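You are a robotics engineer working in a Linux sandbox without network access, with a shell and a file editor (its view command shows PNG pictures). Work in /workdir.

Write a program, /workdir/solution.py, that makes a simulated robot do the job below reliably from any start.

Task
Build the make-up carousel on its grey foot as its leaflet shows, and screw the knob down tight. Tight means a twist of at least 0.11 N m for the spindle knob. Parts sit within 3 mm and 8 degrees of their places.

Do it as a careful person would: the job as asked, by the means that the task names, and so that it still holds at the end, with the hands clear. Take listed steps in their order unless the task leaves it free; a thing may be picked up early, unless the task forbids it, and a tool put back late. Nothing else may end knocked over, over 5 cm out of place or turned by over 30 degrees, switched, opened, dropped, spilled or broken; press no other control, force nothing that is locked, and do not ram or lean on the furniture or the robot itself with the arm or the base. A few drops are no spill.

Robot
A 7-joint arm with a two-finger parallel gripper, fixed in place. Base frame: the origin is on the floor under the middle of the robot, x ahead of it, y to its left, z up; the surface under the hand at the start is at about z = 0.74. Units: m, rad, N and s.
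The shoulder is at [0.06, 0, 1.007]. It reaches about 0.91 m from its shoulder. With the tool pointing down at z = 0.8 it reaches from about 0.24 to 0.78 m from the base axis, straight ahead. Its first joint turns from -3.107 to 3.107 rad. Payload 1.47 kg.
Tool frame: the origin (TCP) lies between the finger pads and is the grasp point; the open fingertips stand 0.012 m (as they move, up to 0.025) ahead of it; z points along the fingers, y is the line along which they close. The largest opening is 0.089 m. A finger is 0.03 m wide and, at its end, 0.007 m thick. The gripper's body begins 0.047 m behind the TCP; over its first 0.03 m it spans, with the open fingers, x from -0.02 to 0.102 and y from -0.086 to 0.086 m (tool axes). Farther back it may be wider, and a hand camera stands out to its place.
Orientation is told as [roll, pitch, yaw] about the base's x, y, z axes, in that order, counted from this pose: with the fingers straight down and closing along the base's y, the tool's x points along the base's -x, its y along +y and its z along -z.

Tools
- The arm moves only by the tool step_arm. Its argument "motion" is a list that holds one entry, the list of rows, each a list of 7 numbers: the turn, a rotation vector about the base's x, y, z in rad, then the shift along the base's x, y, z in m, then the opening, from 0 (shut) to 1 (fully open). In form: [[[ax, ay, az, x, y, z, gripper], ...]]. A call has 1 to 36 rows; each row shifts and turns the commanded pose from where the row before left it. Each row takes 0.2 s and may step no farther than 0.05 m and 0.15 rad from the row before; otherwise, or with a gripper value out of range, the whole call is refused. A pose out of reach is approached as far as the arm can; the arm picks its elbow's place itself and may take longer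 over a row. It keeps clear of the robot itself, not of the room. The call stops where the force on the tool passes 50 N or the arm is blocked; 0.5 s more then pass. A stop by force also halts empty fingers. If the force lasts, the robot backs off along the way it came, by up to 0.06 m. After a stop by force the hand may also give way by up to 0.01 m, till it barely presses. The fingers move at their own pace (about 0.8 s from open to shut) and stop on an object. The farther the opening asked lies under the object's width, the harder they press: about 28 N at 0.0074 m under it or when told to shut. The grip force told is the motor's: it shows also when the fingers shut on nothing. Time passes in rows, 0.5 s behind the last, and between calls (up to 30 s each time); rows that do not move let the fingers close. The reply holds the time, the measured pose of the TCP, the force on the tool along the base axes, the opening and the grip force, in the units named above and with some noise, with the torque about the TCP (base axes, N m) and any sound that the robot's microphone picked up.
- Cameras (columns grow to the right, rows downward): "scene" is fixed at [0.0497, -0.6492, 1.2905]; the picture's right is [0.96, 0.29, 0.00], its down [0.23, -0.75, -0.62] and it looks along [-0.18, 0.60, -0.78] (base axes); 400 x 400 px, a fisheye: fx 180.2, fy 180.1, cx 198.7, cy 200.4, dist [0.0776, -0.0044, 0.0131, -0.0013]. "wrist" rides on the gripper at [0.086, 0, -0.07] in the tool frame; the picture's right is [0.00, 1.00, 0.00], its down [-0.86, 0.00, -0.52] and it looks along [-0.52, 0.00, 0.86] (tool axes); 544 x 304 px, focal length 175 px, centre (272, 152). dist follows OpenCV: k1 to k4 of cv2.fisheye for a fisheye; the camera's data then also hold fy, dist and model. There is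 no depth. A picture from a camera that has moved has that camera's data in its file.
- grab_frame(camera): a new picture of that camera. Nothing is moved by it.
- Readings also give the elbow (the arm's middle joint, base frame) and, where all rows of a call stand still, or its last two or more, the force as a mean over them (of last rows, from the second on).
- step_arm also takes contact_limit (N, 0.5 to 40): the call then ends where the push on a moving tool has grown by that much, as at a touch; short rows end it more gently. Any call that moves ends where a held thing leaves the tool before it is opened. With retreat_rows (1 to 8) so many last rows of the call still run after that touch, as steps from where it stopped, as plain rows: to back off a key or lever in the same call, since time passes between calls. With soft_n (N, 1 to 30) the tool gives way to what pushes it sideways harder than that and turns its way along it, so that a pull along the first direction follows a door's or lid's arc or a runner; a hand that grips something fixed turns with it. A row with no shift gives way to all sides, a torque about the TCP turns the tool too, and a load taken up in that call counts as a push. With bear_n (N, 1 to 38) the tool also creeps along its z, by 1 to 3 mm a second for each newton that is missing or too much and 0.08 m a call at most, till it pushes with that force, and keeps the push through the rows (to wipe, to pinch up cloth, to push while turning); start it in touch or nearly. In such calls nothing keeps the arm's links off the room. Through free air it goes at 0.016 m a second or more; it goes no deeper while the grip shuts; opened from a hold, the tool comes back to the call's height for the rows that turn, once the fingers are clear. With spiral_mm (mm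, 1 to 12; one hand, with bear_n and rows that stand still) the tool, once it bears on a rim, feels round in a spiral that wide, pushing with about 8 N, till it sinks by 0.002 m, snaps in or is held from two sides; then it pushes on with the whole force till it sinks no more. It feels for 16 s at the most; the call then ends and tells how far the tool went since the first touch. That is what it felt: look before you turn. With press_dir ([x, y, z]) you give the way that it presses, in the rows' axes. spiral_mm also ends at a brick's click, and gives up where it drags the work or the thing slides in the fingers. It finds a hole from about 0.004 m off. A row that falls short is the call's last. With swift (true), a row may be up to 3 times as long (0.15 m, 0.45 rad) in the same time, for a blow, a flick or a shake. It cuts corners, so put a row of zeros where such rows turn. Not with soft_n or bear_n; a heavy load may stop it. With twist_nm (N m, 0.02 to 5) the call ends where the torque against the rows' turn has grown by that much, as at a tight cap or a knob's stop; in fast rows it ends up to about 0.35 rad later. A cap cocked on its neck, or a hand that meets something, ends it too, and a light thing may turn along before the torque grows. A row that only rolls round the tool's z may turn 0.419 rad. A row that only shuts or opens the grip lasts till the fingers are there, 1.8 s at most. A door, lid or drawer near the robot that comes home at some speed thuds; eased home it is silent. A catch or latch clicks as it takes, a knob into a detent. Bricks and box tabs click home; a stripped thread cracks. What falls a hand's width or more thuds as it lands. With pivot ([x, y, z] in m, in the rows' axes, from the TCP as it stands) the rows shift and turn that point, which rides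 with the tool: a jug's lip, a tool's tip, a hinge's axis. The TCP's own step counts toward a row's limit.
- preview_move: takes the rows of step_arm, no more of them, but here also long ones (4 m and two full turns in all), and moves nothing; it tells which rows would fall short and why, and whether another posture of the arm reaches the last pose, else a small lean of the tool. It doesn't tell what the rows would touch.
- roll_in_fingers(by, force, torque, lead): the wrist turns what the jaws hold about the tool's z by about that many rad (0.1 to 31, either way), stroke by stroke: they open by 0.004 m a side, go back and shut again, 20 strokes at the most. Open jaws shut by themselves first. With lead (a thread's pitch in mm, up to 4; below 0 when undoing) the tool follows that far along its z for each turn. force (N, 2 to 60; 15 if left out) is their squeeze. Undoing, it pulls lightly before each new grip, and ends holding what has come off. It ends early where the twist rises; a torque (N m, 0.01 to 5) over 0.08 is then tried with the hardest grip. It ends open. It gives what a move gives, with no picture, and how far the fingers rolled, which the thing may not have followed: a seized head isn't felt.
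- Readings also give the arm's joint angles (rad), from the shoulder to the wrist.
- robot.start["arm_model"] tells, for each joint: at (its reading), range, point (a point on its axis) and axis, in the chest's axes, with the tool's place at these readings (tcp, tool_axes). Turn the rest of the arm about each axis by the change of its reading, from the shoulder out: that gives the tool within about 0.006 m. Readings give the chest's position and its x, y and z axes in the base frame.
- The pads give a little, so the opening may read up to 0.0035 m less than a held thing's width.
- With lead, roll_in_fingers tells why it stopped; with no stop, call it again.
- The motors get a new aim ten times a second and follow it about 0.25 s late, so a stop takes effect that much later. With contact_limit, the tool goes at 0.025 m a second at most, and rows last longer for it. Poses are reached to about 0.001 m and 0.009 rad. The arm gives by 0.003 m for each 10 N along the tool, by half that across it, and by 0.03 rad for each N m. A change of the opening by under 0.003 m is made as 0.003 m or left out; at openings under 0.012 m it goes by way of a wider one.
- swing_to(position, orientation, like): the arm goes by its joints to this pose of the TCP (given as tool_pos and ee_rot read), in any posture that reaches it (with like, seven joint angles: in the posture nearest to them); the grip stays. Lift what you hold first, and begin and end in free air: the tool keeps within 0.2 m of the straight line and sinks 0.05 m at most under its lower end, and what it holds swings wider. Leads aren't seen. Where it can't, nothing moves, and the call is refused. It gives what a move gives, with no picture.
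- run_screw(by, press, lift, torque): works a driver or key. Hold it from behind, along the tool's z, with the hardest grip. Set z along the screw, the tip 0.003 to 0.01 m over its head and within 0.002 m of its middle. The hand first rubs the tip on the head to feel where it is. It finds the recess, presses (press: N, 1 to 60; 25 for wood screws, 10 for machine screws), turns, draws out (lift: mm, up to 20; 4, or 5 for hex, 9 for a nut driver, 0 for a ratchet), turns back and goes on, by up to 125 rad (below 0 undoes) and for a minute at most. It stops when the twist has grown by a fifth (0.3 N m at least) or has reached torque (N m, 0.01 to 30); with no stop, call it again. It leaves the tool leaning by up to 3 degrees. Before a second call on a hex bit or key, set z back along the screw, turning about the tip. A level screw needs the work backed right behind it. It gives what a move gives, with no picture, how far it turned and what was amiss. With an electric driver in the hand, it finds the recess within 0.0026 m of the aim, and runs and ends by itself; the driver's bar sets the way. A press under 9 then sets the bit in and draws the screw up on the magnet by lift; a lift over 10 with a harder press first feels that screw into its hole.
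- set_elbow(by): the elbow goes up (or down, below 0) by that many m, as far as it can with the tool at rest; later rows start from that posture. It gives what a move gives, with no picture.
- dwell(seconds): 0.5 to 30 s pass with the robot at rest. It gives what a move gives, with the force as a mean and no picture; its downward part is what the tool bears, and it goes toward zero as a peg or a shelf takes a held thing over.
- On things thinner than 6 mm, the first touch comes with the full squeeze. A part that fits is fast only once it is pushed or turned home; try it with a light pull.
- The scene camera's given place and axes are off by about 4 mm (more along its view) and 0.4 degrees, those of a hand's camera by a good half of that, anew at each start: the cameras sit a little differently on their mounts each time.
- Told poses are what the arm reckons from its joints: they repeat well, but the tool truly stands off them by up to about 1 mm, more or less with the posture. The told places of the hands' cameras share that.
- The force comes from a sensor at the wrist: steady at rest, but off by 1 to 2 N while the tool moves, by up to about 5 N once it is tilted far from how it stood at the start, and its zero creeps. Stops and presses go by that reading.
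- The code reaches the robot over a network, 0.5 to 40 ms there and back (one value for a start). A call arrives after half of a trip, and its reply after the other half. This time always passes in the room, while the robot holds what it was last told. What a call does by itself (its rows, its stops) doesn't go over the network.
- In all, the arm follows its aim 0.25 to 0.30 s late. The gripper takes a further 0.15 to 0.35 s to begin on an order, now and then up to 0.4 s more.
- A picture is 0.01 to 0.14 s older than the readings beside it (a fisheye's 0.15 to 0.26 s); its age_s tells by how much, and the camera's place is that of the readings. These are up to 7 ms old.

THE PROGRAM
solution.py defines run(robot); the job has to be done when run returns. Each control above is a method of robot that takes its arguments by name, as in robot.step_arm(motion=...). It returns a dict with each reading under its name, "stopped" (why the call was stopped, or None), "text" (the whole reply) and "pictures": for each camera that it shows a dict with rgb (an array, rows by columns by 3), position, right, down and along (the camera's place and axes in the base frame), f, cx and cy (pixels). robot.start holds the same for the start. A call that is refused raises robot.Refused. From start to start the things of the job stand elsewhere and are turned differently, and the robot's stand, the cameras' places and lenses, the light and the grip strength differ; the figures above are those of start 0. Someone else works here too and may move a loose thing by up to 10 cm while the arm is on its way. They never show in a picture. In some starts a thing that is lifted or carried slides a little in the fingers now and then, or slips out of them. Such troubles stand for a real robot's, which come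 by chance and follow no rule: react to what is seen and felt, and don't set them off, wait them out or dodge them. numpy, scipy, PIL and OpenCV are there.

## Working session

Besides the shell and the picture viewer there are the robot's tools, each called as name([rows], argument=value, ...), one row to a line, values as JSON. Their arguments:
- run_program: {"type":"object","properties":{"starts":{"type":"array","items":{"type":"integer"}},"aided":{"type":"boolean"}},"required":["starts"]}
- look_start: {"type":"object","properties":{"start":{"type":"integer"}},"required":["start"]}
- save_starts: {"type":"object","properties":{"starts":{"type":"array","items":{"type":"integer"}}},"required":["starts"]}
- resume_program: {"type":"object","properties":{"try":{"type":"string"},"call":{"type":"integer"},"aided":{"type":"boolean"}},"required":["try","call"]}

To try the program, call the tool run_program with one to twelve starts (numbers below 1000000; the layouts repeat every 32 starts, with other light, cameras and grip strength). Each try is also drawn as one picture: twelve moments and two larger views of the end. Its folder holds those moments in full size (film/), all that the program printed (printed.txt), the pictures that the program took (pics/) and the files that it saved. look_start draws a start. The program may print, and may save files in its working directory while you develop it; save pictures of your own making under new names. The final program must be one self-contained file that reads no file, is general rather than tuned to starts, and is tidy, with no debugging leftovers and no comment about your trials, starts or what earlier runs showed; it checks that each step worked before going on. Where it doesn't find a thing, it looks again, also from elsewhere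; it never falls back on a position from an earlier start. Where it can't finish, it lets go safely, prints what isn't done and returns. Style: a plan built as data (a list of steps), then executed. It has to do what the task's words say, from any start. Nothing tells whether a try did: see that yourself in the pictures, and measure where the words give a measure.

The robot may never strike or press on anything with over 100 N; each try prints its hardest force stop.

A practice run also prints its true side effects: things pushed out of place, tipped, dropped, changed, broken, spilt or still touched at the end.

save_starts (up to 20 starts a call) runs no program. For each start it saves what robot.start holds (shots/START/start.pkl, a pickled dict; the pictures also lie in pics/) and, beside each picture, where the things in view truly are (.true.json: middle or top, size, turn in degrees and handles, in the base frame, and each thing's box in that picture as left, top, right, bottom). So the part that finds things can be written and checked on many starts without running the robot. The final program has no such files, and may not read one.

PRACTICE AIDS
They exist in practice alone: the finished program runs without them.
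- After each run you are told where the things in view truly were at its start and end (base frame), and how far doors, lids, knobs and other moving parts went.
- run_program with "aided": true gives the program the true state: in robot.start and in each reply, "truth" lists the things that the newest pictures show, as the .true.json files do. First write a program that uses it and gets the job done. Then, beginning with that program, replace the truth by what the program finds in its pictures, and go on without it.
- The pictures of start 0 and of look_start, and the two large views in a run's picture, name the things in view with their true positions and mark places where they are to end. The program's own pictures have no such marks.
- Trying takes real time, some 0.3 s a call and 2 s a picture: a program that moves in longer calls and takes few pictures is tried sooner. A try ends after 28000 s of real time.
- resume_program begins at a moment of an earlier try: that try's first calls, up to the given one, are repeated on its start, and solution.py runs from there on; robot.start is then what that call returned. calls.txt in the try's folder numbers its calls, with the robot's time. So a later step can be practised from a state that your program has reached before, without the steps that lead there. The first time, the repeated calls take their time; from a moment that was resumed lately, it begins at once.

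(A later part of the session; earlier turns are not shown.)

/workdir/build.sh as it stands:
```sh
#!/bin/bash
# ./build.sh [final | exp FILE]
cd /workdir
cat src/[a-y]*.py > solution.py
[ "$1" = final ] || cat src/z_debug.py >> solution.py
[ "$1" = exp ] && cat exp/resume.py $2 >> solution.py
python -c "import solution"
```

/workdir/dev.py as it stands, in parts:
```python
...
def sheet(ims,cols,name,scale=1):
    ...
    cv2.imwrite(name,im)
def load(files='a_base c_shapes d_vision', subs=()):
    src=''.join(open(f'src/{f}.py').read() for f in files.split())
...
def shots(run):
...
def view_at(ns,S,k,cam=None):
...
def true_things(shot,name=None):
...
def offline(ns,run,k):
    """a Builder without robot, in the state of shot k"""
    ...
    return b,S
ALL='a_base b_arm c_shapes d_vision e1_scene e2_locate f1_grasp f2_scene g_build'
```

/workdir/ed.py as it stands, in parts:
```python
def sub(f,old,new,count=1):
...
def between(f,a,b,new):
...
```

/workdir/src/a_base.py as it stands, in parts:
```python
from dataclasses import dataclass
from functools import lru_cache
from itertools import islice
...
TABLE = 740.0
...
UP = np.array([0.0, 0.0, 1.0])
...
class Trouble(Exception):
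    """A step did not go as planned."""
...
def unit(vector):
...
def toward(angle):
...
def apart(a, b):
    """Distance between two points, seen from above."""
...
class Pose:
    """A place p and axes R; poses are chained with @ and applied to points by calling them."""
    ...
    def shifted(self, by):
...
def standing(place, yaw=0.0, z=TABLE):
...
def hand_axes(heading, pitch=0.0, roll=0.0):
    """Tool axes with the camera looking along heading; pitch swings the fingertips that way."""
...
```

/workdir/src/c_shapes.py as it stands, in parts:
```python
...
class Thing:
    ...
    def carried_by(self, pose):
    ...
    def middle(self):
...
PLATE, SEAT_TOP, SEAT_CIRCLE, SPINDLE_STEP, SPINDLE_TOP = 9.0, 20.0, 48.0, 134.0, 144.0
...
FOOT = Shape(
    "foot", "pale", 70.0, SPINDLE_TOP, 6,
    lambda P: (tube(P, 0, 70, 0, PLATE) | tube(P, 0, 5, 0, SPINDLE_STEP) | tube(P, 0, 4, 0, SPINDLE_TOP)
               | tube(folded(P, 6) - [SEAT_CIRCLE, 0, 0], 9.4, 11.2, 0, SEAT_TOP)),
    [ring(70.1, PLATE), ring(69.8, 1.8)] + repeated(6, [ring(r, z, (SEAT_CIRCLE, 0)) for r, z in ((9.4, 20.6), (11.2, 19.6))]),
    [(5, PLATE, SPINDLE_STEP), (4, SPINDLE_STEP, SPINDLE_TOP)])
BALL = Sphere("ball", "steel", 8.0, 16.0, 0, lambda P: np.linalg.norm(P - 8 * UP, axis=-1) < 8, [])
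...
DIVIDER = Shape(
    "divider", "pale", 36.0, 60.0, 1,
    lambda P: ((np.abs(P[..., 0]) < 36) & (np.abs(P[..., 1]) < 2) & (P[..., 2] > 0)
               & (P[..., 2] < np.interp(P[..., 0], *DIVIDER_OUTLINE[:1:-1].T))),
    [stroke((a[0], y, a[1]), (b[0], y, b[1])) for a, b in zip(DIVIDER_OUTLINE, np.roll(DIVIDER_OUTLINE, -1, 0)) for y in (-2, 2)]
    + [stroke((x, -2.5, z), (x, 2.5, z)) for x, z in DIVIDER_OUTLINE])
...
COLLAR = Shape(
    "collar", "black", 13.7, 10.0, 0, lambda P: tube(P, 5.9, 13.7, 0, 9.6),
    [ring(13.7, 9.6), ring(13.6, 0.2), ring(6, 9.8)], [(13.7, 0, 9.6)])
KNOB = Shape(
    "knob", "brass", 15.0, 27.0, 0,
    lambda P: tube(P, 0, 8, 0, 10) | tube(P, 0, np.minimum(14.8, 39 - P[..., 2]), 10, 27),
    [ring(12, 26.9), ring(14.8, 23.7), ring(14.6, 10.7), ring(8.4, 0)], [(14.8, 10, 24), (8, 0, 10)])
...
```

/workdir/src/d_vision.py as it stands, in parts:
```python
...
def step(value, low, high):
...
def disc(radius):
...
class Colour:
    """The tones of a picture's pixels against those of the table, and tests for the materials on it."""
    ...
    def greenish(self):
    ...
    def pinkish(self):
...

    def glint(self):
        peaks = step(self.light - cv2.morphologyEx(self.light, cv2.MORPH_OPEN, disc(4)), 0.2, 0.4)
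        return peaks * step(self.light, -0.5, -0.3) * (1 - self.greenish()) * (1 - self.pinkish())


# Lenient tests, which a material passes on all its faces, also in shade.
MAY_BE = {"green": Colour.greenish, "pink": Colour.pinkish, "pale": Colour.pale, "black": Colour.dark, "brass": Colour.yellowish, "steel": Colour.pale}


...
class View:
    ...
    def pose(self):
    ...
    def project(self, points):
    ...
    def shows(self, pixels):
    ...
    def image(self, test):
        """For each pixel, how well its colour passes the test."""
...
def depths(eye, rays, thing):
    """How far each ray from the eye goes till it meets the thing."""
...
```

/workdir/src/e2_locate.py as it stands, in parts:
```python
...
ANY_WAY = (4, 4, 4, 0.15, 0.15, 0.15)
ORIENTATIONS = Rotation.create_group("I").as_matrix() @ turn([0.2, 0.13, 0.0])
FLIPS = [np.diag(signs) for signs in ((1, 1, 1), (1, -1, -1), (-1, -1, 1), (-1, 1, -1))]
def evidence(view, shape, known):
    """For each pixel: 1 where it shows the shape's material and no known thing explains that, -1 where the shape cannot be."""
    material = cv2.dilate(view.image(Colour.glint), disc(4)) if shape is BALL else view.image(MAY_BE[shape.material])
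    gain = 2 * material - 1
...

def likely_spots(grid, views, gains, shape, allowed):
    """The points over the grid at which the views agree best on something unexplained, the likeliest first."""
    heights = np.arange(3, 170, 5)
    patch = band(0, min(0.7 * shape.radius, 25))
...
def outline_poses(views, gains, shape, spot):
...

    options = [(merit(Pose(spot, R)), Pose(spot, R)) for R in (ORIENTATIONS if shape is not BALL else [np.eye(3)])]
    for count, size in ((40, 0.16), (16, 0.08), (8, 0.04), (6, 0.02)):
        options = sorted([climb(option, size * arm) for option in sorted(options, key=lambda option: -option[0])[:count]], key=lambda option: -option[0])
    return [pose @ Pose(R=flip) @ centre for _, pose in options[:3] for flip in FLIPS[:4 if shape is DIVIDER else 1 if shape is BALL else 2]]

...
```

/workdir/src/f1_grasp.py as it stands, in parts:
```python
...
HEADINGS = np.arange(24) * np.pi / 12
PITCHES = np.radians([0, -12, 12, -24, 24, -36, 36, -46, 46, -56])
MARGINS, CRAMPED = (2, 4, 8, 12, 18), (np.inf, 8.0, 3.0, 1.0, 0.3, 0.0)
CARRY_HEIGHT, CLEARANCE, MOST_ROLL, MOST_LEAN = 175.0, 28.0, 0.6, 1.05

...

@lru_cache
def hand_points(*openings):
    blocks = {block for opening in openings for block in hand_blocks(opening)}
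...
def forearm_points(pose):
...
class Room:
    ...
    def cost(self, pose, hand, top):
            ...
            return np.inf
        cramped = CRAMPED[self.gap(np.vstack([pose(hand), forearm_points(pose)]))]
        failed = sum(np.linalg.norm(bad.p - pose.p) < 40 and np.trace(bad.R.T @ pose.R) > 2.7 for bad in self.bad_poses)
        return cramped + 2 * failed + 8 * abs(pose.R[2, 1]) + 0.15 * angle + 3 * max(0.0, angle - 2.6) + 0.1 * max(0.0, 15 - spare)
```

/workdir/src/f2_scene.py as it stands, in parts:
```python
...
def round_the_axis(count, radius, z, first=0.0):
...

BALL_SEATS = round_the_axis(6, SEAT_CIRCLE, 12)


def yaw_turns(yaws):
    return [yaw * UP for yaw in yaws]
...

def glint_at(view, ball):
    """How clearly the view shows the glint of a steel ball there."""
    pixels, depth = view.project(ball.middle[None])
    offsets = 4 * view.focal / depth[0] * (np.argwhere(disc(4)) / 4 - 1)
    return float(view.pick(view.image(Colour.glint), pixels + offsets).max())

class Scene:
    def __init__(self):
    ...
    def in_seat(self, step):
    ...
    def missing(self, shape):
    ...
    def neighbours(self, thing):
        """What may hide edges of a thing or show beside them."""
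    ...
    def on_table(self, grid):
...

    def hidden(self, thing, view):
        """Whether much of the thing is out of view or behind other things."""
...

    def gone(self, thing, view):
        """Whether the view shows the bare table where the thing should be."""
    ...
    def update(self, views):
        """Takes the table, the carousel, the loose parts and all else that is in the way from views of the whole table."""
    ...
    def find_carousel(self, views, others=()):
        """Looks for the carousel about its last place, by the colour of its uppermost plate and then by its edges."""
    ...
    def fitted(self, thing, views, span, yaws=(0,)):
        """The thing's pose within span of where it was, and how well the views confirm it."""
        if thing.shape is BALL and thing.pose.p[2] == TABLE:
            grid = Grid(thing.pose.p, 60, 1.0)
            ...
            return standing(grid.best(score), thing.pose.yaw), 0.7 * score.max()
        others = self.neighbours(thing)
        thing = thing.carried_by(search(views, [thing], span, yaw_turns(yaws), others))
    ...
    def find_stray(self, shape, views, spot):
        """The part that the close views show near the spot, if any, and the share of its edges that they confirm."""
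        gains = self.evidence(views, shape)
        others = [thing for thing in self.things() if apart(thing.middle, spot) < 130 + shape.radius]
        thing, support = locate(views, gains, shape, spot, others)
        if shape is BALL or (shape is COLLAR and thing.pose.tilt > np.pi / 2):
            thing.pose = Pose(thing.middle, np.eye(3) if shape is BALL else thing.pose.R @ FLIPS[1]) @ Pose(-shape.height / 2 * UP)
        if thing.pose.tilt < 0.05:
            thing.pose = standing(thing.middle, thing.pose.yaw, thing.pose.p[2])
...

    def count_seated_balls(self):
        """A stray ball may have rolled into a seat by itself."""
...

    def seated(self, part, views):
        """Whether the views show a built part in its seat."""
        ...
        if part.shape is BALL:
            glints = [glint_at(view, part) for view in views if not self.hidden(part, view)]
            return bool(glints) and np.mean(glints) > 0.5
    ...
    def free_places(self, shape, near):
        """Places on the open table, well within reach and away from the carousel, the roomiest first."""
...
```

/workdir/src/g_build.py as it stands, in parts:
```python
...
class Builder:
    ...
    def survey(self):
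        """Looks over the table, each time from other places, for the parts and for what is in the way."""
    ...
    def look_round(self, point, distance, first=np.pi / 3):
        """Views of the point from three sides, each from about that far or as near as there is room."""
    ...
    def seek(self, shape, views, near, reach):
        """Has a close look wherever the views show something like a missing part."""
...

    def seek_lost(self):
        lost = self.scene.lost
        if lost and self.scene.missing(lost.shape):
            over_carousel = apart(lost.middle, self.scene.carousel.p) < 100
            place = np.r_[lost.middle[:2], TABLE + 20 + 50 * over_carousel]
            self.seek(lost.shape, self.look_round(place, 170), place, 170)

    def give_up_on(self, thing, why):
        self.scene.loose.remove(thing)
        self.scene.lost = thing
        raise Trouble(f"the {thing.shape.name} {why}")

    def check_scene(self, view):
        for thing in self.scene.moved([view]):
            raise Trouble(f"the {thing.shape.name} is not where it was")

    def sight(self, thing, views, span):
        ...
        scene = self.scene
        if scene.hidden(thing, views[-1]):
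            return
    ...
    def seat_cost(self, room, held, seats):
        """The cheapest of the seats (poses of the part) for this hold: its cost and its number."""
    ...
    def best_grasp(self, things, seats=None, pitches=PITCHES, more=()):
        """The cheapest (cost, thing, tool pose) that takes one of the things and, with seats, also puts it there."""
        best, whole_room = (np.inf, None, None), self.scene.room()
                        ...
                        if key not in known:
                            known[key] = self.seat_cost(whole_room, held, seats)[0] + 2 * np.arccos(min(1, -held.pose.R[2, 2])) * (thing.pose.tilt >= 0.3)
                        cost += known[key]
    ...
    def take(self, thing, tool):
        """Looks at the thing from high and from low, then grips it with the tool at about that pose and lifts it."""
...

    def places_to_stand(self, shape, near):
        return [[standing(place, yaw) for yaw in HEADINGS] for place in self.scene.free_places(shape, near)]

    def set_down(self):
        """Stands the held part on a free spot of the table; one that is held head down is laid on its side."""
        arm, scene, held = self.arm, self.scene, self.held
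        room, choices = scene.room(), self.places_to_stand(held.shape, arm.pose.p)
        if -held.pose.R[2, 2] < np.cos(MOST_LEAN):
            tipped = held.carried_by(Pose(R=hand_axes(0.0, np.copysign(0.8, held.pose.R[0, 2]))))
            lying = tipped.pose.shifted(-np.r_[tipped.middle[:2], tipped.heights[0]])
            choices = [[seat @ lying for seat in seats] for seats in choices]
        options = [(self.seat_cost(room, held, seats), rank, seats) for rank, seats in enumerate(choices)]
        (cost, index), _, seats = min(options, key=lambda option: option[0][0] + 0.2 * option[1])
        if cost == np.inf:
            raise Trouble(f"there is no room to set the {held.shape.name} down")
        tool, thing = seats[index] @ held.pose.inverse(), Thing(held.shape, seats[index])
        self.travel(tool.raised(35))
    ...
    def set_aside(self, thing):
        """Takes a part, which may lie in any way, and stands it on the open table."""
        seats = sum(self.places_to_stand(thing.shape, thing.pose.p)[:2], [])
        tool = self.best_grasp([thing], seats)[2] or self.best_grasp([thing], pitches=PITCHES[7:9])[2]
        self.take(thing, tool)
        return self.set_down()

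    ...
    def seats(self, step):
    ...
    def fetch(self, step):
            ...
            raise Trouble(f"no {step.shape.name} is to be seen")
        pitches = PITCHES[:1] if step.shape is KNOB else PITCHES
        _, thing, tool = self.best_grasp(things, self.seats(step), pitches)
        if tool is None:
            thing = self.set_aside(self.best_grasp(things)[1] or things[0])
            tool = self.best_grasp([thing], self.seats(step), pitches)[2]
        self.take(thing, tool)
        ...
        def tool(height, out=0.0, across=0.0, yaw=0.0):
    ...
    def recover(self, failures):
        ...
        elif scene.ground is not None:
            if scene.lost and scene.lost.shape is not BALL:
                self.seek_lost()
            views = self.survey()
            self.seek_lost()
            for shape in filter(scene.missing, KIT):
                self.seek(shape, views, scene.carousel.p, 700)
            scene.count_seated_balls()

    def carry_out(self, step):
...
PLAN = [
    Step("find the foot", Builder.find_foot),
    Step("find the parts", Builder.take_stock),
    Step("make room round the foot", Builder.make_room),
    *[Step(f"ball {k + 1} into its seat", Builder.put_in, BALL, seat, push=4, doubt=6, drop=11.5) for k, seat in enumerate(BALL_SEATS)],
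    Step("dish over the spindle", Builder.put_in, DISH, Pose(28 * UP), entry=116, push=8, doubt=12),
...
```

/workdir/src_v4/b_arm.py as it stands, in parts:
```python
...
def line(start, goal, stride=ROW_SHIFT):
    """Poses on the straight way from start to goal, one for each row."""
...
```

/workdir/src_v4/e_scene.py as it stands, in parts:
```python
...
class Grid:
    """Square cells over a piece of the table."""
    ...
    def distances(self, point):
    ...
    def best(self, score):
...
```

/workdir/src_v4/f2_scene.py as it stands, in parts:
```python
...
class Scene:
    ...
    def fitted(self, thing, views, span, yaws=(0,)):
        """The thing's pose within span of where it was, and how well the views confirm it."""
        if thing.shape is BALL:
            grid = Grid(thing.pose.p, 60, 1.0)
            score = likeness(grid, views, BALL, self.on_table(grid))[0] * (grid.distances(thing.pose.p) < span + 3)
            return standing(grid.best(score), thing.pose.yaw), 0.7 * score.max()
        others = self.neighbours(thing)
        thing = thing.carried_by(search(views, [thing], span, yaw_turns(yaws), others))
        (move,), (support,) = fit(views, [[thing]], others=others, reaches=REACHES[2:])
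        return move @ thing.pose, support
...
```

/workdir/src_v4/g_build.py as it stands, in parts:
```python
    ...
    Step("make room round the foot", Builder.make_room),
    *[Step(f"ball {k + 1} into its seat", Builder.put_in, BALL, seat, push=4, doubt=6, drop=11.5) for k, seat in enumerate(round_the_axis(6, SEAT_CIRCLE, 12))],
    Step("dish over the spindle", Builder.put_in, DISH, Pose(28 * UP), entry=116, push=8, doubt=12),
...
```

```bash
cd /workdir && cat > t28.py <<'E'
import dev,numpy as np,cv2,sys
ns=dev.load(dev.ALL); g=ns
ims=[]
for run in ['037_start7','037_start9','037_start1','037_start2']:
    S=dev.shots(run)['shots']
    ks=[k for k,x in enumerate(S) if 'inspect' in x['tag']][:4]
    for k in ks:
        b,_=dev.offline(ns,run,k); v=dev.view_at(ns,S,k)
        ball=b.scene.built[-1].carried_by(b.scene.carousel)
        print(run,k,ball.shape.name,'hidden',b.scene.hidden(ball,v),'glint',round(g['glint_at'](v,ball),2))
        u=v.project(ball.middle[None])[0][0]
        M=np.array([[5,0,100-5*u[0]],[0,5,100-5*u[1]]])
        a=cv2.warpAffine(v.rgb[...,::-1],M,(200,200),flags=cv2.INTER_CUBIC); c=cv2.warpAffine(v.image(g['Colour'].glint),M,(200,200))
        ims.append(np.hstack([a,np.repeat((255*c).astype(np.uint8)[...,None],3,2)]))
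dev.sheet(ims,4,'v/a.png')
E
python t28.py
```

```text
037_start7 20 ball hidden True glint 0.99
037_start7 21 ball hidden True glint 1.0
037_start7 22 ball hidden True glint 1.0
037_start7 23 ball hidden True glint 0.97
037_start9 20 ball hidden True glint 0.0
037_start9 21 ball hidden True glint 0.0
037_start9 22 ball hidden True glint 1.0
037_start9 23 ball hidden True glint 1.0
037_start1 31 ball hidden True glint 1.0
037_start1 32 ball hidden True glint 1.0
037_start1 33 ball hidden True glint 1.0
037_start1 34 ball hidden True glint 1.0
037_start2 24 ball hidden True glint 1.0
037_start2 25 ball hidden True glint 1.0
037_start2 26 ball hidden True glint 1.0
037_start2 27 ball hidden True glint 1.0
```

View /workdir/v/a.png

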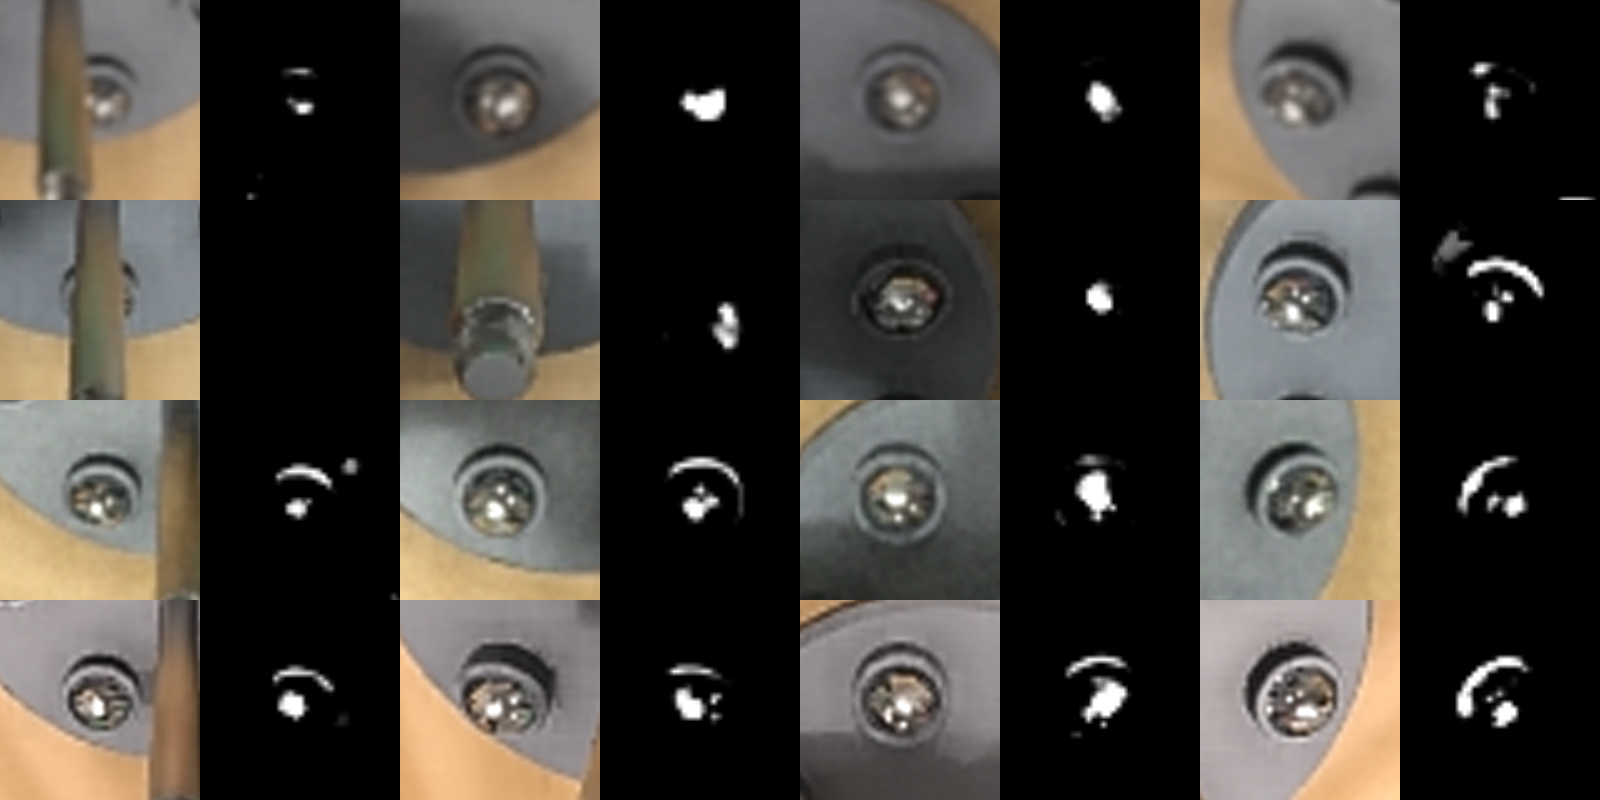

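```bash
cd /workdir && cat ed.py && grep -h "surveyed" runs/037_start22/log.txt | head -3 | cut -c1-150; grep -h " stray " runs/037*/log.txt | sed 's/ r\[[^]]*\]//' | awk '{print}' | cut -c1-130 | shuf -n 25 --random-source=t28.py; ls runs | cut -c1-3 | uniq -c | tail -12; du -sh runs; df -h . | tail -1
```

```text
def sub(f,old,new,count=1):
    p=f'src/{f}.py'; s=open(p).read()
    assert s.count(old)>=1,(f,old); assert count!=1 or s.count(old)==1,(f,old,s.count(old))
    open(p,'w').write(s.replace(old,new))
def between(f,a,b,new):
    p=f'src/{f}.py'; s=open(p).read(); i=s.index(a); j=s.index(b,i+len(a)) if b else len(s)
    open(p,'w').write(s[:i]+new+s[j:])
[44 #12 c38] surveyed missing {} moved [] carousel [217.46 489.76 740.  ] r[0.0, 0.0, -0.003]
[259 #40 c162] surveyed missing {'ball': 1} moved [] carousel [218.9  490.35 740.  ] r[0.0, -0.0, -0.011]
[514 #80 c325] surveyed missing {'ball': 2} moved [] carousel [218.98 490.15 740.  ] r[0.0, 0.0, -0.01]
[1131 #175 c710] stray ball [243.12 499.68 755.78] 0.08 [243.01 502.16 763.  ] | err [ 0.1 -1.3  3.8] mytilt 0 yaw 0 tilt 150
[937 #156 c619] stray ball [205.83 499.24 754.71] 0.08 [204.16 498.3  758.  ] | err [-0.2  0.2  2.7] mytilt 0 yaw 0 tilt 149
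[893 #138 c558] stray ball [206.57 511.32 756.52] 0.05 [210.93 506.28 763.  ] | err [-1.4  1.3  4.5] mytilt 0 yaw 0 tilt 99
[1630 #255 c1043] stray ball [646.55 -25.84 745.43] 0.17 [647.6  -23.86 748.  ] | err [0.6 0.2 5.4] mytilt 0 yaw 0 tilt 135
[912 #153 c604] stray ball [243.95 522.2  758.44] 0.04 [248.16 518.3  783.  ] | err [1.9 2.2 6.4] mytilt 0 yaw 0 tilt 65
[308 #46 c187] stray ball [266.88 489.84 752.62] 0.12 [267.15 485.38 763.  ] | err [-0.1  0.8  0.6] mytilt 0 yaw 0 tilt 31
[1077 #174 c695] stray ball [ 528.06 -127.08  747.55] 0.09 [ 524.45 -128.19  753.  ] | err [ 4.1 -0.1 -4.5] mytilt 0 yaw 0 tilt 4
[756 #123 c492] stray ball [ 420.31 -132.8   754.58] 0.11 [ 421.42 -133.98  758.  ] | err [-1.7  0.2  2.6] mytilt 0 yaw 0 tilt 2
[327 #49 c199] stray ball [228.79 492.15 840.19] 0.11 [239.15 489.38 858.  ] | err [  8.8 127.2 100.2] mytilt 0 yaw 0 tilt 0
[320 #52 c204] stray ball [422.31 536.55 787.9 ] 0.02 [417.66 523.78 798.  ] | err [ 29.3 104.5  47.9] mytilt 0 yaw 0 tilt 0
[1715 #270 c1080] stray ball [628.01 481.33 849.6 ] 0.03 [627.91 478.84 863.  ] | err [126.  118.3 101.6] mytilt 0 yaw 0 tilt 16
[612 #104 c422] stray ball [561.22 444.29 751.51] 0.27 [560.64 439.34 763.  ] | err [ 1.2  0.3 -0.5] mytilt 0 yaw 0 tilt 6
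[1300 #206 c841] stray ball [ 397.31 -174.15  753.75] 0.06 [ 401.39 -169.83  768.  ] | err [ 2.3 -0.2  1.8] mytilt 0 yaw 0 tilt 52
[672 #113 c459] stray ball [562.21 443.53 751.91] 0.19 [560.79 444.45 758.  ] | err [ 2.2 -0.5 -0.1] mytilt 0 yaw 0 tilt 6
[1312 #211 c850] stray ball [ 483.82 -151.63  758.04] 0.07 [ 484.62 -156.36  763.  ] | err [ 3.8 -0.6  6. ] mytilt 0 yaw 0 tilt 37
[915 #146 c584] stray ball [ 564.91 -617.1   751.53] 0.08 [ 565.12 -613.95  763.  ]
[246 #43 c163] stray ball [ 384.14 -152.12  849.94] 0.08 [ 397.32 -153.87  868.  ] | err [-37.9 -18.1  97.9] mytilt 0 yaw 0 tilt 1
[1090 #185 c748] stray ball [536.86 384.15 752.38] 0.12 [536.75 383.44 768.  ] | err [-0.1  0.2  0.4] mytilt 0 yaw 0 tilt 116
[604 #100 c389] stray ball [ 467.51 -144.24  752.02] 0.10 [ 464.91 -145.6   758.  ] | err [ 1.5 -0.2  0. ] mytilt 0 yaw 0 tilt 112
[1071 #182 c736] stray ball [576.5  408.74 752.47] 0.25 [572.75 407.44 758.  ] | err [-1.5 -1.3  0.5] mytilt 0 yaw 0 tilt 76
[553 #92 c364] stray ball [241.72 520.35 752.7 ] 0.06 [245.52 521.38 763.  ] | err [-0.3  0.3  0.7] mytilt 0 yaw 0 tilt 65
[845 #135 c548] stray ball [ 420.03 -132.79  754.44] 0.10 [ 419.17 -131.9   758.  ] | err [-2.   0.2  2.4] mytilt 0 yaw 0 tilt 2
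[1352 #209 c848] stray ball [266.86 489.33 752.08] 0.10 [266.93 489.61 758.  ] | err [0.9 0.3 0.1] mytilt 0 yaw 0 tilt 31
[559 #92 c363] stray ball [ 420.12 -132.33  750.27] 0.11 [ 423.12 -136.06  758.  ] | err [-1.9  0.7 -1.7] mytilt 0 yaw 0 tilt 2
[1679 #266 c1082] stray ball [ 506.69 -136.28  755.19] 0.08 [ 513.12 -133.7   763.  ] | err [10.7 12.7  3.2] mytilt 0 yaw 0 tilt 1
      1 026
      1 027
      4 028
      4 029
      3 030
     10 031
      1 032
      1 033
      1 034
      1 035
      2 036
      8 037
5.0G	runs
/dev/vda        252G  6.6G   75G   9% /
```

```bash
cd /workdir && ls runs | grep -E "^03[01]" | tr '\n' ' '; cat exp/drop2.py exp/resume.py; cat > t29.py <<'E'
import dev,numpy as np,cv2,sys,glob,pickle
# collect look_round triples for balls
out=[]
for run in sorted(glob.glob('runs/037*'))+['runs/036_start5']:
    run=run[5:]; D=dev.shots(run); S=D['shots']; k=0; n=0
    while k<len(S)-2:
        if all(S[j]['tag'][:2]==['look','look_round'] for j in (k,k+1,k+2)) and S[k]['tag'][2] in('seek','inspect'):
            out.append((run,k,S[k]['tag'][2])); k+=3
        else: k+=1
pickle.dump(out,open('data/triples.pkl','wb')); print(len(out))
E
python t29.py
```

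```text
030_start5 030_start6 030_start9 031_start0 031_start10 031_start11 031_start2 031_start4 031_start5 031_start6 031_start7 031_start8 031_start9 def _run(robot):
    b = Builder(robot); s, arm = b.scene, b.arm
    for step in PLAN[:2]: b.carry_out(step)
    rng = np.random.default_rng(int(abs(s.carousel.p[0])))
    go = arm.go
    for k, shape in enumerate(ORDER):
        b.note("STEP", shape.name, k)
        try:
            things = [t for t in s.loose if t.shape is shape]
            cost, thing, tool = b.best_grasp(things)
            if thing is None: continue
            b.take(thing, tool)
            if rng.random() < 0.6: arm.go_straight(arm.aim.raised(rng.uniform(40, 130)))
            def dropping(poses):
                if len(poses) < 4 or apart(poses[0].p, poses[-1].p) < 30: return go(poses)
                poses = poses[:34]; rows = arm.rows(poses); n = int(rng.uniform(0.1, 0.6) * len(poses)); rows[0] = rows[0][:n + 4]
                for row in rows[0][n:]: row[-1] = min(1, (GRIPS[shape].width + 12) / FULL_OPENING)
                arm.note(robot.step_arm(motion=rows)); arm.aim, arm.jaws = arm.pose, GRIPS[shape].width + 12
                raise Trouble("dropped")
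            arm.go = dropping
            b.travel(standing(s.carousel.p, thing.pose.yaw, TABLE + 190) @ b.held.pose.inverse())
        except Trouble as e:
            if str(e) != "dropped": b.note("TROUBLE", e)
        arm.go = go
        def tidy(b, step):
            if b.held: b.set_down()
            if s.missing(shape): raise Trouble("missing")
            for t in list(s.loose):
                if t.pose.tilt > 0.02 or t.pose.p[2] > TABLE + 7: t = b.set_aside(t); b.take(t, b.best_grasp([t])[2]); b.set_down()
        for failures in range(1, 8, 2):
            try: b.recover(failures); tidy(b, None); b.note("STEP", "OK"); break
            except Trouble as e: b.note("TROUBLE", e)
        else: break
ORDER = [CUP, DIVIDER, KNOB, COLUMN, COLLAR, DIVIDER, BALL, DECK, DISH]

def revive(robot, run, shot):
    D = pickle.load(open(f"/workdir/runs/{run}/shots.pkl", "rb")); st = D["shots"][shot]["state"]
    b = Builder(robot); names = {**NAMES, "foot": FOOT}; s = b.scene
    T = lambda x: Thing(names[x[0]], Pose(*x[1]))
    s.carousel, s.built, s.loose, b.held = Pose(*st["carousel"]), [T(x) for x in st["built"]], [T(x) for x in st["loose"]], st["held"] and T(st["held"])
    b.camera.seat, b.camera.wood = Pose(*st["seat"]), st["wood"]
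    _, ground, table, corner = [m for m in D["maps"] if m[0] <= shot + 1][-1]
    s.grid = Grid(corner + 720, 720, 2.0); s.ground, s.table, b.surveys = ground.astype(np.float32), table.astype(np.float32), 1
    b.arm.jaws = st["jaws"]
    return b
def tr(b, name, near):
    T = [t for t in b.arm.reply.get("truth") or b.truth or [] if t['name'].split()[-1] == name]
    return min(T, key=lambda t: np.linalg.norm(1000 * np.array(t['centre']) - near), default=None)
357
```

```bash
cd /workdir && cat > t30.py <<'E'
import dev,numpy as np,cv2,sys,glob,pickle
ns=dev.load(dev.ALL); g=ns; globals().update({k:v for k,v in ns.items() if not k.startswith('__')})
def glint2(self):
    rays=[cv2.line(np.zeros((9,9),np.uint8),tuple(map(int,np.round(4-4*toward(a)[:2]))),tuple(map(int,np.round(4+4*toward(a)[:2]))),1) for a in np.arange(8)*np.pi/8]
    peaks=self.light-np.max([cv2.morphologyEx(self.light,cv2.MORPH_OPEN,r) for r in rays],0)
    return peaks*step(self.light,-0.6,-0.4)*(1-self.greenish())*(1-self.pinkish())
T=pickle.load(open('data/triples.pkl','rb')); cur=None; R=[]
for run,k,tag in T:
    if run!=cur: S=dev.shots(run)['shots']; cur=run
    if not S[k]['truth']: continue
    V=[dev.view_at(ns,S,j) for j in (k,k+1,k+2)]
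    A=sum(np.eye(3)-np.outer(v.tool.R[:,2],v.tool.R[:,2]) for v in V); 
    p=np.mean([v.tool.p for v in V],0)
    if np.linalg.cond(A)<300: p=np.linalg.solve(A,sum((np.eye(3)-np.outer(v.tool.R[:,2],v.tool.R[:,2]))@v.tool.p for v in V))
    balls=[c for j in (k,k+1,k+2) for n,c,t in dev.true_things(S[j],'ball')]
    grid=Grid(p,24,1.0); hs=np.arange(6,36,2.)
    ims=[cv2.GaussianBlur(cv2.dilate(np.minimum(v.image(glint2),0.4),disc(1)),(0,0),1.5)*v.clear for v in V]
    L=np.array([[grid.lay(v,im,h) for v,im in zip(V,ims)] for h in hs])
    sc=np.sort(L,1); sc=sc[:,0]+sc[:,1]*1.0+sc[:,2]*0.3
    i=np.unravel_index(sc.argmax(),sc.shape); spot=np.r_[grid.places[i[1],i[2]],TABLE+hs[i[0]]]
    near=min(balls,key=lambda c:np.linalg.norm(c-spot)) if balls else np.zeros(3)
    R.append((run,k,sc.max(),*(spot-near),near[2],min([np.abs(c[:2]-p[:2]).max() for c in balls]+[99]),np.linalg.norm(V[0].pose.p-spot),*L[i[0],:,i[1],i[2]]))
pickle.dump(R,open('data/ballres.pkl','wb'))
X=np.array([r[2:] for r in R]); d=np.linalg.norm(X[:,1:3],axis=1); ok=d<7
np.set_printoptions(suppress=True,precision=2,linewidth=200)
print('true',ok.sum(),'score pct',np.percentile(X[ok,0],[0,2,10,50,90]),'xy',np.percentile(d[ok],[50,90,100]),'z',np.percentile(X[ok,3],[0,10,50,90,100]))
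print('false',(~ok).sum(),np.percentile(X[~ok,0],[50,80,90,95,100]))
for r,o in zip(R,ok):
    if not o and (r[7]<22 or r[2]>0.2): print(r[0],r[1],np.array(r[2:]))
E
python t30.py | head -40
```

```text
true 261 score pct [0.18 0.37 0.44 0.73 0.8 ] xy [1.8  2.77 4.87] z [0. 2. 4. 4. 8.]
false 96 [0.05 0.12 0.74 0.77 0.84]
037_start1 192 [  0.77  26.57  20.93   4.   760.    25.57 214.37   0.33   0.35   0.33]
037_start1 212 [  0.75  26.01  20.94   4.   760.    26.01 198.02   0.31   0.35   0.34]
037_start1 232 [  0.74  21.89   6.64   4.   760.    20.89 214.42   0.33   0.35   0.31]
037_start1 252 [  0.77  29.58  21.13   4.   760.    13.13 196.8    0.34   0.36   0.33]
037_start1 258 [  0.79   9.71  13.17   4.   760.     4.83 162.2    0.32   0.36   0.37]
037_start1 264 [  0.78  29.72  21.41   4.   760.    16.72 204.91   0.34   0.34   0.34]
037_start1 284 [  0.74  29.69  21.75   4.   760.    12.75 189.01   0.3    0.37   0.33]
037_start1 290 [  0.79  22.35   7.49   6.   760.    21.35 200.2    0.35   0.35   0.34]
037_start1 293 [  0.67   9.18  12.9    4.   760.     4.18 189.53   0.27   0.36   0.3 ]
037_start14 290 [  0.6   16.67 -13.61   4.   760.     2.67 182.65   0.35   0.24   0.26]
037_start27 84 [  0.81  22.65 -56.73   4.   760.    57.73 212.57   0.35   0.36   0.35]
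037_start27 116 [  0.84  22.18 -56.26   4.   760.    59.26 172.51   0.37   0.37   0.36]
037_start31 192 [  0.76  22.75 -15.96   4.   760.     0.25 178.11   0.31   0.35   0.34]
037_start31 204 [  0.74  22.11 -16.13   4.   760.    21.11 171.72   0.32   0.34   0.32]
037_start31 236 [  0.74  22.51 -16.75   4.   760.     4.51 151.13   0.33   0.36   0.3 ]
```

```bash
cd /workdir && cp -r src src_v5 && cat > e1.py <<'E'
from ed import *
# glint as a blob
between('d_vision','    def glint(self):','\n\n# Lenient','''    def glint(self):
        """Small bright spots; bright lines do not count."""
        ends = [np.round(4 + np.outer((-4, 4), toward(angle)[:2])).astype(int).tolist() for angle in np.arange(8) * np.pi / 8]
        lines = [cv2.morphologyEx(self.light, cv2.MORPH_OPEN, cv2.line(np.zeros((9, 9), np.uint8), *pair, 1)) for pair in ends]
        return step(self.light - np.max(lines, 0), 0.04, 0.4) * step(self.light, -0.6, -0.4) * (1 - self.greenish()) * (1 - self.pinkish())
''')
sub('e2_locate','cv2.dilate(view.image(Colour.glint), disc(4)) if shape is BALL','cv2.dilate(step(view.image(Colour.glint), 0, 0.6), disc(4)) if shape is BALL')
sub('e2_locate','heights = np.arange(3, 170, 5)','heights = np.arange(3, 35 if shape is BALL else 170, 5)')
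sub('e2_locate',"(ORIENTATIONS if shape is not BALL else [np.eye(3)])","ORIENTATIONS")
sub('e2_locate',"FLIPS[:4 if shape is DIVIDER else 1 if shape is BALL else 2]","FLIPS[:4 if shape is DIVIDER else 2]")
open('src/e2_locate.py','a').write('''

def locate_ball(views, gains, spot):
    """The ball near the spot, and how clearly it shows; its glint seems to lie half its radius over its middle."""
    grid, heights = Grid(spot, 20, 1.0), np.arange(12, 36, 2)
    glints = [cv2.GaussianBlur(cv2.dilate(view.image(Colour.glint) * (gain > 0), disc(1)), (0, 0), 1.5) for view, gain in zip(views, gains)]
    seen = np.sort([[grid.lay(view, glint, height) for view, glint in zip(views, glints)] for height in heights], 1)
    scores = (seen[:, :-1].sum(1) + 0.3 * seen[:, -1]) / (len(views) - 0.7)
    level = scores.max((1, 2)).argmax()
    lift = heights[level] - 1.5 * BALL.radius
    return Thing(BALL, standing(grid.best(scores[level]), 0.0, TABLE + lift * (lift > 3))), scores.max()
''')
between('f2_scene','    def hidden(self, thing, view):','    def gone(','')
sub('f2_scene','class Scene:','''def hidden(thing, view, others):
    """Whether much of the thing is out of view or behind the others."""
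    points = thing.points[::1 + len(thing.shape.cloud) // 100]
    offsets = points - view.pose.p
    met = [depths(view.pose.p, unit(offsets), other) < np.linalg.norm(offsets, axis=1) for other in others]
    if met and np.any(met, 0).mean() > (0.25 if thing.shape is BALL else 0.6):
        return True
    return view.shows(view.project(points)[0]).mean() < (0.7 if thing.shape is BALL else 0.25)


class Scene:''')
sub('f2_scene','if not self.hidden(part, view)]','if not hidden(part, view, others)]')
sub('g_build','if scene.hidden(thing, views[-1]):','if hidden(thing, views[-1], scene.neighbours(thing)):')
sub('f2_scene','offsets = 4 * view.focal / depth[0]','offsets = 5 * view.focal / depth[0]')
between('f2_scene','        if thing.shape is BALL and thing.pose.p[2] == TABLE:','        others = self.neighbours(thing)','''        if thing.shape is BALL:
            grid = Grid(thing.pose.p, 60, 1.0)
            score = likeness(grid, views, BALL, self.on_table(grid))[0] * (grid.distances(thing.pose.p) < span + 3)
            if thing.pose.p[2] == TABLE and score.max() > 0.35:
                return standing(grid.best(score), thing.pose.yaw), score.max()
            return thing.pose, 0.4 * glint_at(views[-1], thing)
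''')
sub('f2_scene','''        gains = self.evidence(views, shape)
        others =''','''        gains = self.evidence(views, shape)
        if shape is BALL:
            return locate_ball(views, gains, spot)
        others =''')
sub('f2_scene','''        if shape is BALL or (shape is COLLAR and thing.pose.tilt > np.pi / 2):
            thing.pose = Pose(thing.middle, np.eye(3) if shape is BALL else thing.pose.R @ FLIPS[1]) @ Pose(-shape.height / 2 * UP)
''','''        if shape is COLLAR and thing.pose.tilt > np.pi / 2:  # it is the same either way up
            thing.pose = thing.pose @ Pose(shape.height * UP, FLIPS[1])
''')
between('f2_scene','    def count_seated_balls','    def seated(','''    def claim_seats(self, steps, views):
        """Counts a part as built for each of the steps whose seat, thought to be empty, shows one."""
        for step in steps:
            if self.missing(step.shape) and not self.in_seat(step):
                self.built.append(Thing(step.shape, step.seat))
                if not self.seated(self.built[-1], views):
                    self.built.pop()

''')
sub('f2_scene','''BALL_SEATS = round_the_axis(6, SEAT_CIRCLE, 12)


''','')
sub('g_build','enumerate(BALL_SEATS)]','enumerate(round_the_axis(6, SEAT_CIRCLE, 12))]')
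between('g_build','    def seek_lost(self):','    def give_up_on','''    def seek_lost(self):
        """Looks for a part where it went astray; one that fell over the carousel may have gone into a seat by itself."""
        scene, lost = self.scene, self.scene.lost
        if lost and scene.missing(lost.shape):
            steps = [step for step in PLAN if step.shape is lost.shape and step.action is Builder.put_in]
            over_carousel = apart(lost.middle, scene.carousel.p) < 100
            place = scene.carousel(steps[0].seat.p[2] * UP) if over_carousel else np.r_[lost.middle[:2], TABLE + 20]
            views = self.look_round(place, 170)
            if over_carousel:
                scene.find_carousel(views)
                scene.claim_seats(steps, views)
            if scene.missing(lost.shape):
                self.seek(lost.shape, views, place, 170)

''')
sub('g_build','''            if scene.lost and scene.lost.shape is not BALL:
                self.seek_lost()
            views = self.survey()
''','''            self.seek_lost()
            views = self.survey()
''')
sub('g_build','            scene.count_seated_balls()\n','')
# optimistic cost
sub('f1_grasp','''        cramped = CRAMPED[self.gap(np.vstack([pose(hand), forearm_points(pose)]))]
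''','''        points = np.vstack([pose(hand), forearm_points(pose)])
        gap = self.gap(points)
        cramped = CRAMPED[gap] if gap or not self.gap(points + HEIGHT_DOUBT * UP) else 2 * CRAMPED[1]
''')
sub('f1_grasp','CARRY_HEIGHT, CLEARANCE,','HEIGHT_DOUBT = 7.0  # things may be that much lower than they are reckoned\nCARRY_HEIGHT, CLEARANCE,')
# resting poses
sub('f1_grasp','@lru_cache\ndef hand_points','''def resting_poses(places, upright, held):
    """The poses in which a held part can be put down at the places: standing, or else on its side."""
    pose = Pose()
    if not upright:
        askew = np.arctan2(held.pose.R[0, 2], -held.pose.R[2, 2])
        tipped = held.carried_by(Pose(R=hand_axes(0.0, askew - np.copysign(np.pi / 2, askew))))
        pose = tipped.pose.shifted(-np.r_[tipped.middle[:2], tipped.heights[0]])
    return [standing(place, yaw) @ pose for place in places for yaw in HEADINGS]


@lru_cache
def hand_points''')
sub('a_base','import lru_cache','import lru_cache, partial')
sub('g_build','self.seat_cost(whole_room, held, seats)[0]','self.seat_cost(whole_room, held, seats(held))[0]')
sub('g_build','"""The cheapest (cost, thing, tool pose) that takes one of the things and, with seats, also puts it there."""','"""The cheapest (cost, thing, tool pose) that takes one of the things and, where seats tells them for a hold, also puts it there."""')
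between('g_build','    def places_to_stand','        tool, thing = seats[index]','''    def set_down(self):
        """Stands the held part on a free spot of the table; where the hand cannot lean so far, it is laid on its side."""
        arm, scene, held = self.arm, self.scene, self.held
        room, places = scene.room(), list(scene.free_places(held.shape, arm.pose.p))
        for upright in (True, False):
            choices = [resting_poses([place], upright, held) for place in places]
            options = [(self.seat_cost(room, held, seats), rank, seats) for rank, seats in enumerate(choices)]
            (cost, index), _, seats = min(options, key=lambda option: option[0][0] + 0.2 * option[1])
            if cost < np.inf:
                break
        else:
            raise Trouble(f"there is no room to set the {held.shape.name} down")
''')
between('g_build','        seats = sum(self.places_to_stand','        return self.set_down()','''        places = list(islice(self.scene.free_places(thing.shape, thing.pose.p), 2))
        tools = (self.best_grasp([thing], partial(resting_poses, places, upright))[2] for upright in (True, False))
        self.take(thing, next(filter(None, tools), None))
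''')
sub('g_build','''        pitches = PITCHES[:1] if step.shape is KNOB else PITCHES
        _, thing, tool = self.best_grasp(things, self.seats(step), pitches)''','''        pitches, seats = PITCHES[:1] if step.shape is KNOB else PITCHES, self.seats(step)
        _, thing, tool = self.best_grasp(things, lambda held: seats, pitches)''')
sub('g_build','self.best_grasp([thing], self.seats(step), pitches)[2]','self.best_grasp([thing], lambda held: seats, pitches)[2]')
E
python e1.py && ./build.sh && cat > t31.py <<'E'
import dev,numpy as np,cv2,sys,glob,pickle
ns=dev.load(dev.ALL); globals().update({k:v for k,v in ns.items() if not k.startswith('__')})
F,E=[],[]
for run in sorted(glob.glob('runs/031*')):
    run=run[5:]; S=dev.shots(run)['shots']
    for k,x in enumerate(S):
        st=x['state']
        if not st or not st['carousel'] or any(n=='dish' for n,_ in st['built']) or not ('put_in' in x['tag'] or 'inspect' in x['tag']): continue
        v=dev.view_at(ns,S,k); C=Pose(*st['carousel'])
        if np.linalg.norm(v.pose.p-C.p)>330 or (st['held'] and st['held'][0]!='ball'): continue
        have=[P[0] for n,P in st['built'] if n=='ball']
        for seat in round_the_axis(6,SEAT_CIRCLE,12):
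            b=Thing(BALL,C@seat)
            if hidden(b,v,[Thing(FOOT,C)]) or st['held']: continue
            (F if any(np.linalg.norm(h-seat.p)<5 for h in have) else E).append((glint_at(v,b),run,k))
print(len(F),np.percentile([f[0] for f in F],[0,1,5,20,50]),len(E),np.percentile([f[0] for f in E],[50,80,95,99,100]))
print(sorted(F)[:6],sorted(E)[-6:])
E
python t31.py
```

```text
319 [0.00645829 0.5313655  0.76434257 0.97252243 1.        ] 293 [0.         0.         0.06594155 0.4470024  0.7083286 ]
[(0.006458287592977285, '031_start8', 24), (0.4669371247291565, '031_start8', 61), (0.48957768082618713, '031_start11', 48), (0.5241342186927795, '031_start8', 23), (0.5643079876899719, '031_start2', 51), (0.6205360293388367, '031_start8', 62)] [(0.22744914889335632, '031_start7', 37), (0.23705869913101196, '031_start10', 25), (0.44550058245658875, '031_start11', 33), (0.4642733633518219, '031_start8', 20), (0.4826793372631073, '031_start10', 25), (0.7083286046981812, '031_start9', 22)]
```

run_program(starts=[22,9], aided=true)

```text
start 22: the program ran to its end; ended at 1083 s after 722 calls; force stops 0; side effects: none; picture: runs/038_start22/film.png
truly, at the start (base frame, m): carousel foot middle [0.219, 0.489, 0.812], turned -1.0 degrees; turntable dish middle [0.018, 0.377, 0.752], turned -86.0 degrees; grooved column middle [0.286, 0.621, 0.785], turned 11.0 degrees; dish divider middle [0.381, 0.569, 0.775], turned -90.0 degrees; dish divider middle [0.421, 0.569, 0.775], turned -90.0 degrees; dish divider middle [0.461, 0.569, 0.775], turned -90.0 degrees; dish divider middle [0.501, 0.569, 0.775], turned -90.0 degrees; cup deck middle [0.042, 0.576, 0.748], turned -2.0 degrees; brush cup middle [0.576, 0.433, 0.762], turned 143.0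 degrees; brush cup middle [0.625, 0.539, 0.762], turned 102.0 degrees; brush cup middle [0.421, 0.467, 0.762], turned 91.0 degrees; brush cup middle [0.492, 0.472, 0.762], turned -152.0 degrees; bearing ball middle [0.578, 0.269, 0.748], turned -13.0 degrees; bearing ball middle [0.53, 0.289, 0.748], turned 54.0 degrees; bearing ball middle [0.502, 0.363, 0.756], turned 169.0 degrees; bearing ball middle [0.343, 0.475, 0.748], turned 62.0 degrees
truly, at the end (base frame, m): carousel foot middle [0.219, 0.489, 0.812], turned -1.0 degrees; turntable dish middle [0.018, 0.377, 0.752], turned -86.0 degrees; grooved column middle [0.65, 0.348, 0.785], turned -120.0 degrees; dish divider middle [0.381, 0.569, 0.775], turned -90.0 degrees; dish divider middle [0.421, 0.569, 0.775], turned -90.0 degrees; dish divider middle [0.461, 0.569, 0.775], turned -90.0 degrees; dish divider middle [0.501, 0.569, 0.775], turned -90.0 degrees; cup deck middle [0.042, 0.576, 0.748], turned -2.0 degrees; brush cup middle [0.667, 0.403, 0.762], turned 144.0 degrees; brush cup middle [0.625, 0.539, 0.762], turned 102.0 degrees; brush cup middle [0.421, 0.467, 0.762], turned 91.0 degrees; brush cup middle [0.492, 0.472, 0.762], turned -152.0 degrees; bearing ball middle [0.243, 0.531, 0.76], turned 99.0 degrees; bearing ball middle [0.171, 0.491, 0.76], turned 0.0 degrees; bearing ball middle [0.195, 0.448, 0.76], turned 106.0 degrees; bearing ball middle [0.502, 0.363, 0.756], turned 169.0 degrees
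not done: ball 6 into its seat

start 9: the program ran to its end; ended at 645 s after 434 calls; force stops 0; side effects: cs fin3 is still touched; picture: runs/038_start9/film.png
truly, at the start (base frame, m): carousel foot middle [0.23, 0.514, 0.812], turned 46.0 degrees; turntable dish middle [0.024, 0.379, 0.752], turned -3.0 degrees; grooved column middle [0.594, 0.443, 0.785], turned 145.0 degrees; dish divider middle [0.424, 0.578, 0.775], turned -88.0 degrees; dish divider middle [0.464, 0.58, 0.775], turned -88.0 degrees; dish divider middle [0.504, 0.581, 0.775], turned -88.0 degrees; dish divider middle [0.544, 0.583, 0.775], turned -88.0 degrees; cup deck middle [0.033, 0.559, 0.748], turned -1.0 degrees; brush cup middle [0.234, 0.314, 0.762], turned -17.0 degrees; brush cup middle [0.37, 0.44, 0.762], turned 19.0 degrees; brush cup middle [0.515, 0.396, 0.762], turned 111.0 degrees; brush cup middle [0.375, 0.368, 0.762], turned 152.0 degrees; bearing ball middle [0.497, 0.266, 0.748], turned -159.0 degrees; bearing ball middle [0.596, 0.382, 0.748], turned -45.0 degrees; bearing ball middle [0.288, 0.389, 0.748], turned -4.0 degrees; bearing ball middle [0.402, 0.494, 0.748], turned -9.0 degrees
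truly, at the end (base frame, m): carousel foot middle [0.23, 0.514, 0.812], turned 46.0 degrees; turntable dish middle [0.23, 0.514, 0.78], turned -28.0 degrees; grooved column middle [0.23, 0.514, 0.817], turned -158.0 degrees; dish divider middle [0.212, 0.556, 0.802], turned 112.0 degrees; dish divider middle [0.188, 0.496, 0.802], turned -157.0 degrees; dish divider middle [0.247, 0.472, 0.802], turned -67.0 degrees; dish divider middle [0.212, 0.493, 0.978], turned -107.0 degrees; cup deck middle [0.033, 0.559, 0.748], turned -1.0 degrees; brush cup middle [0.234, 0.314, 0.762], turned -17.0 degrees; brush cup middle [0.37, 0.44, 0.762], turned 19.0 degrees; brush cup middle [0.515, 0.396, 0.762], turned 111.0 degrees; brush cup middle [0.375, 0.368, 0.762], turned 152.0 degrees; spindle collar middle [0.656, 0.323, 0.745], turned 59.0 degrees; spindle knob middle [0.149, 0.363, 0.753], turned -80.0 degrees; carousel leaflet middle [0.157, 0.776, 0.873], turned -8.0 degrees; divider block middle [0.485, 0.582, 0.748], turned 0.0 degrees
not done: divider 4 into its groove
```

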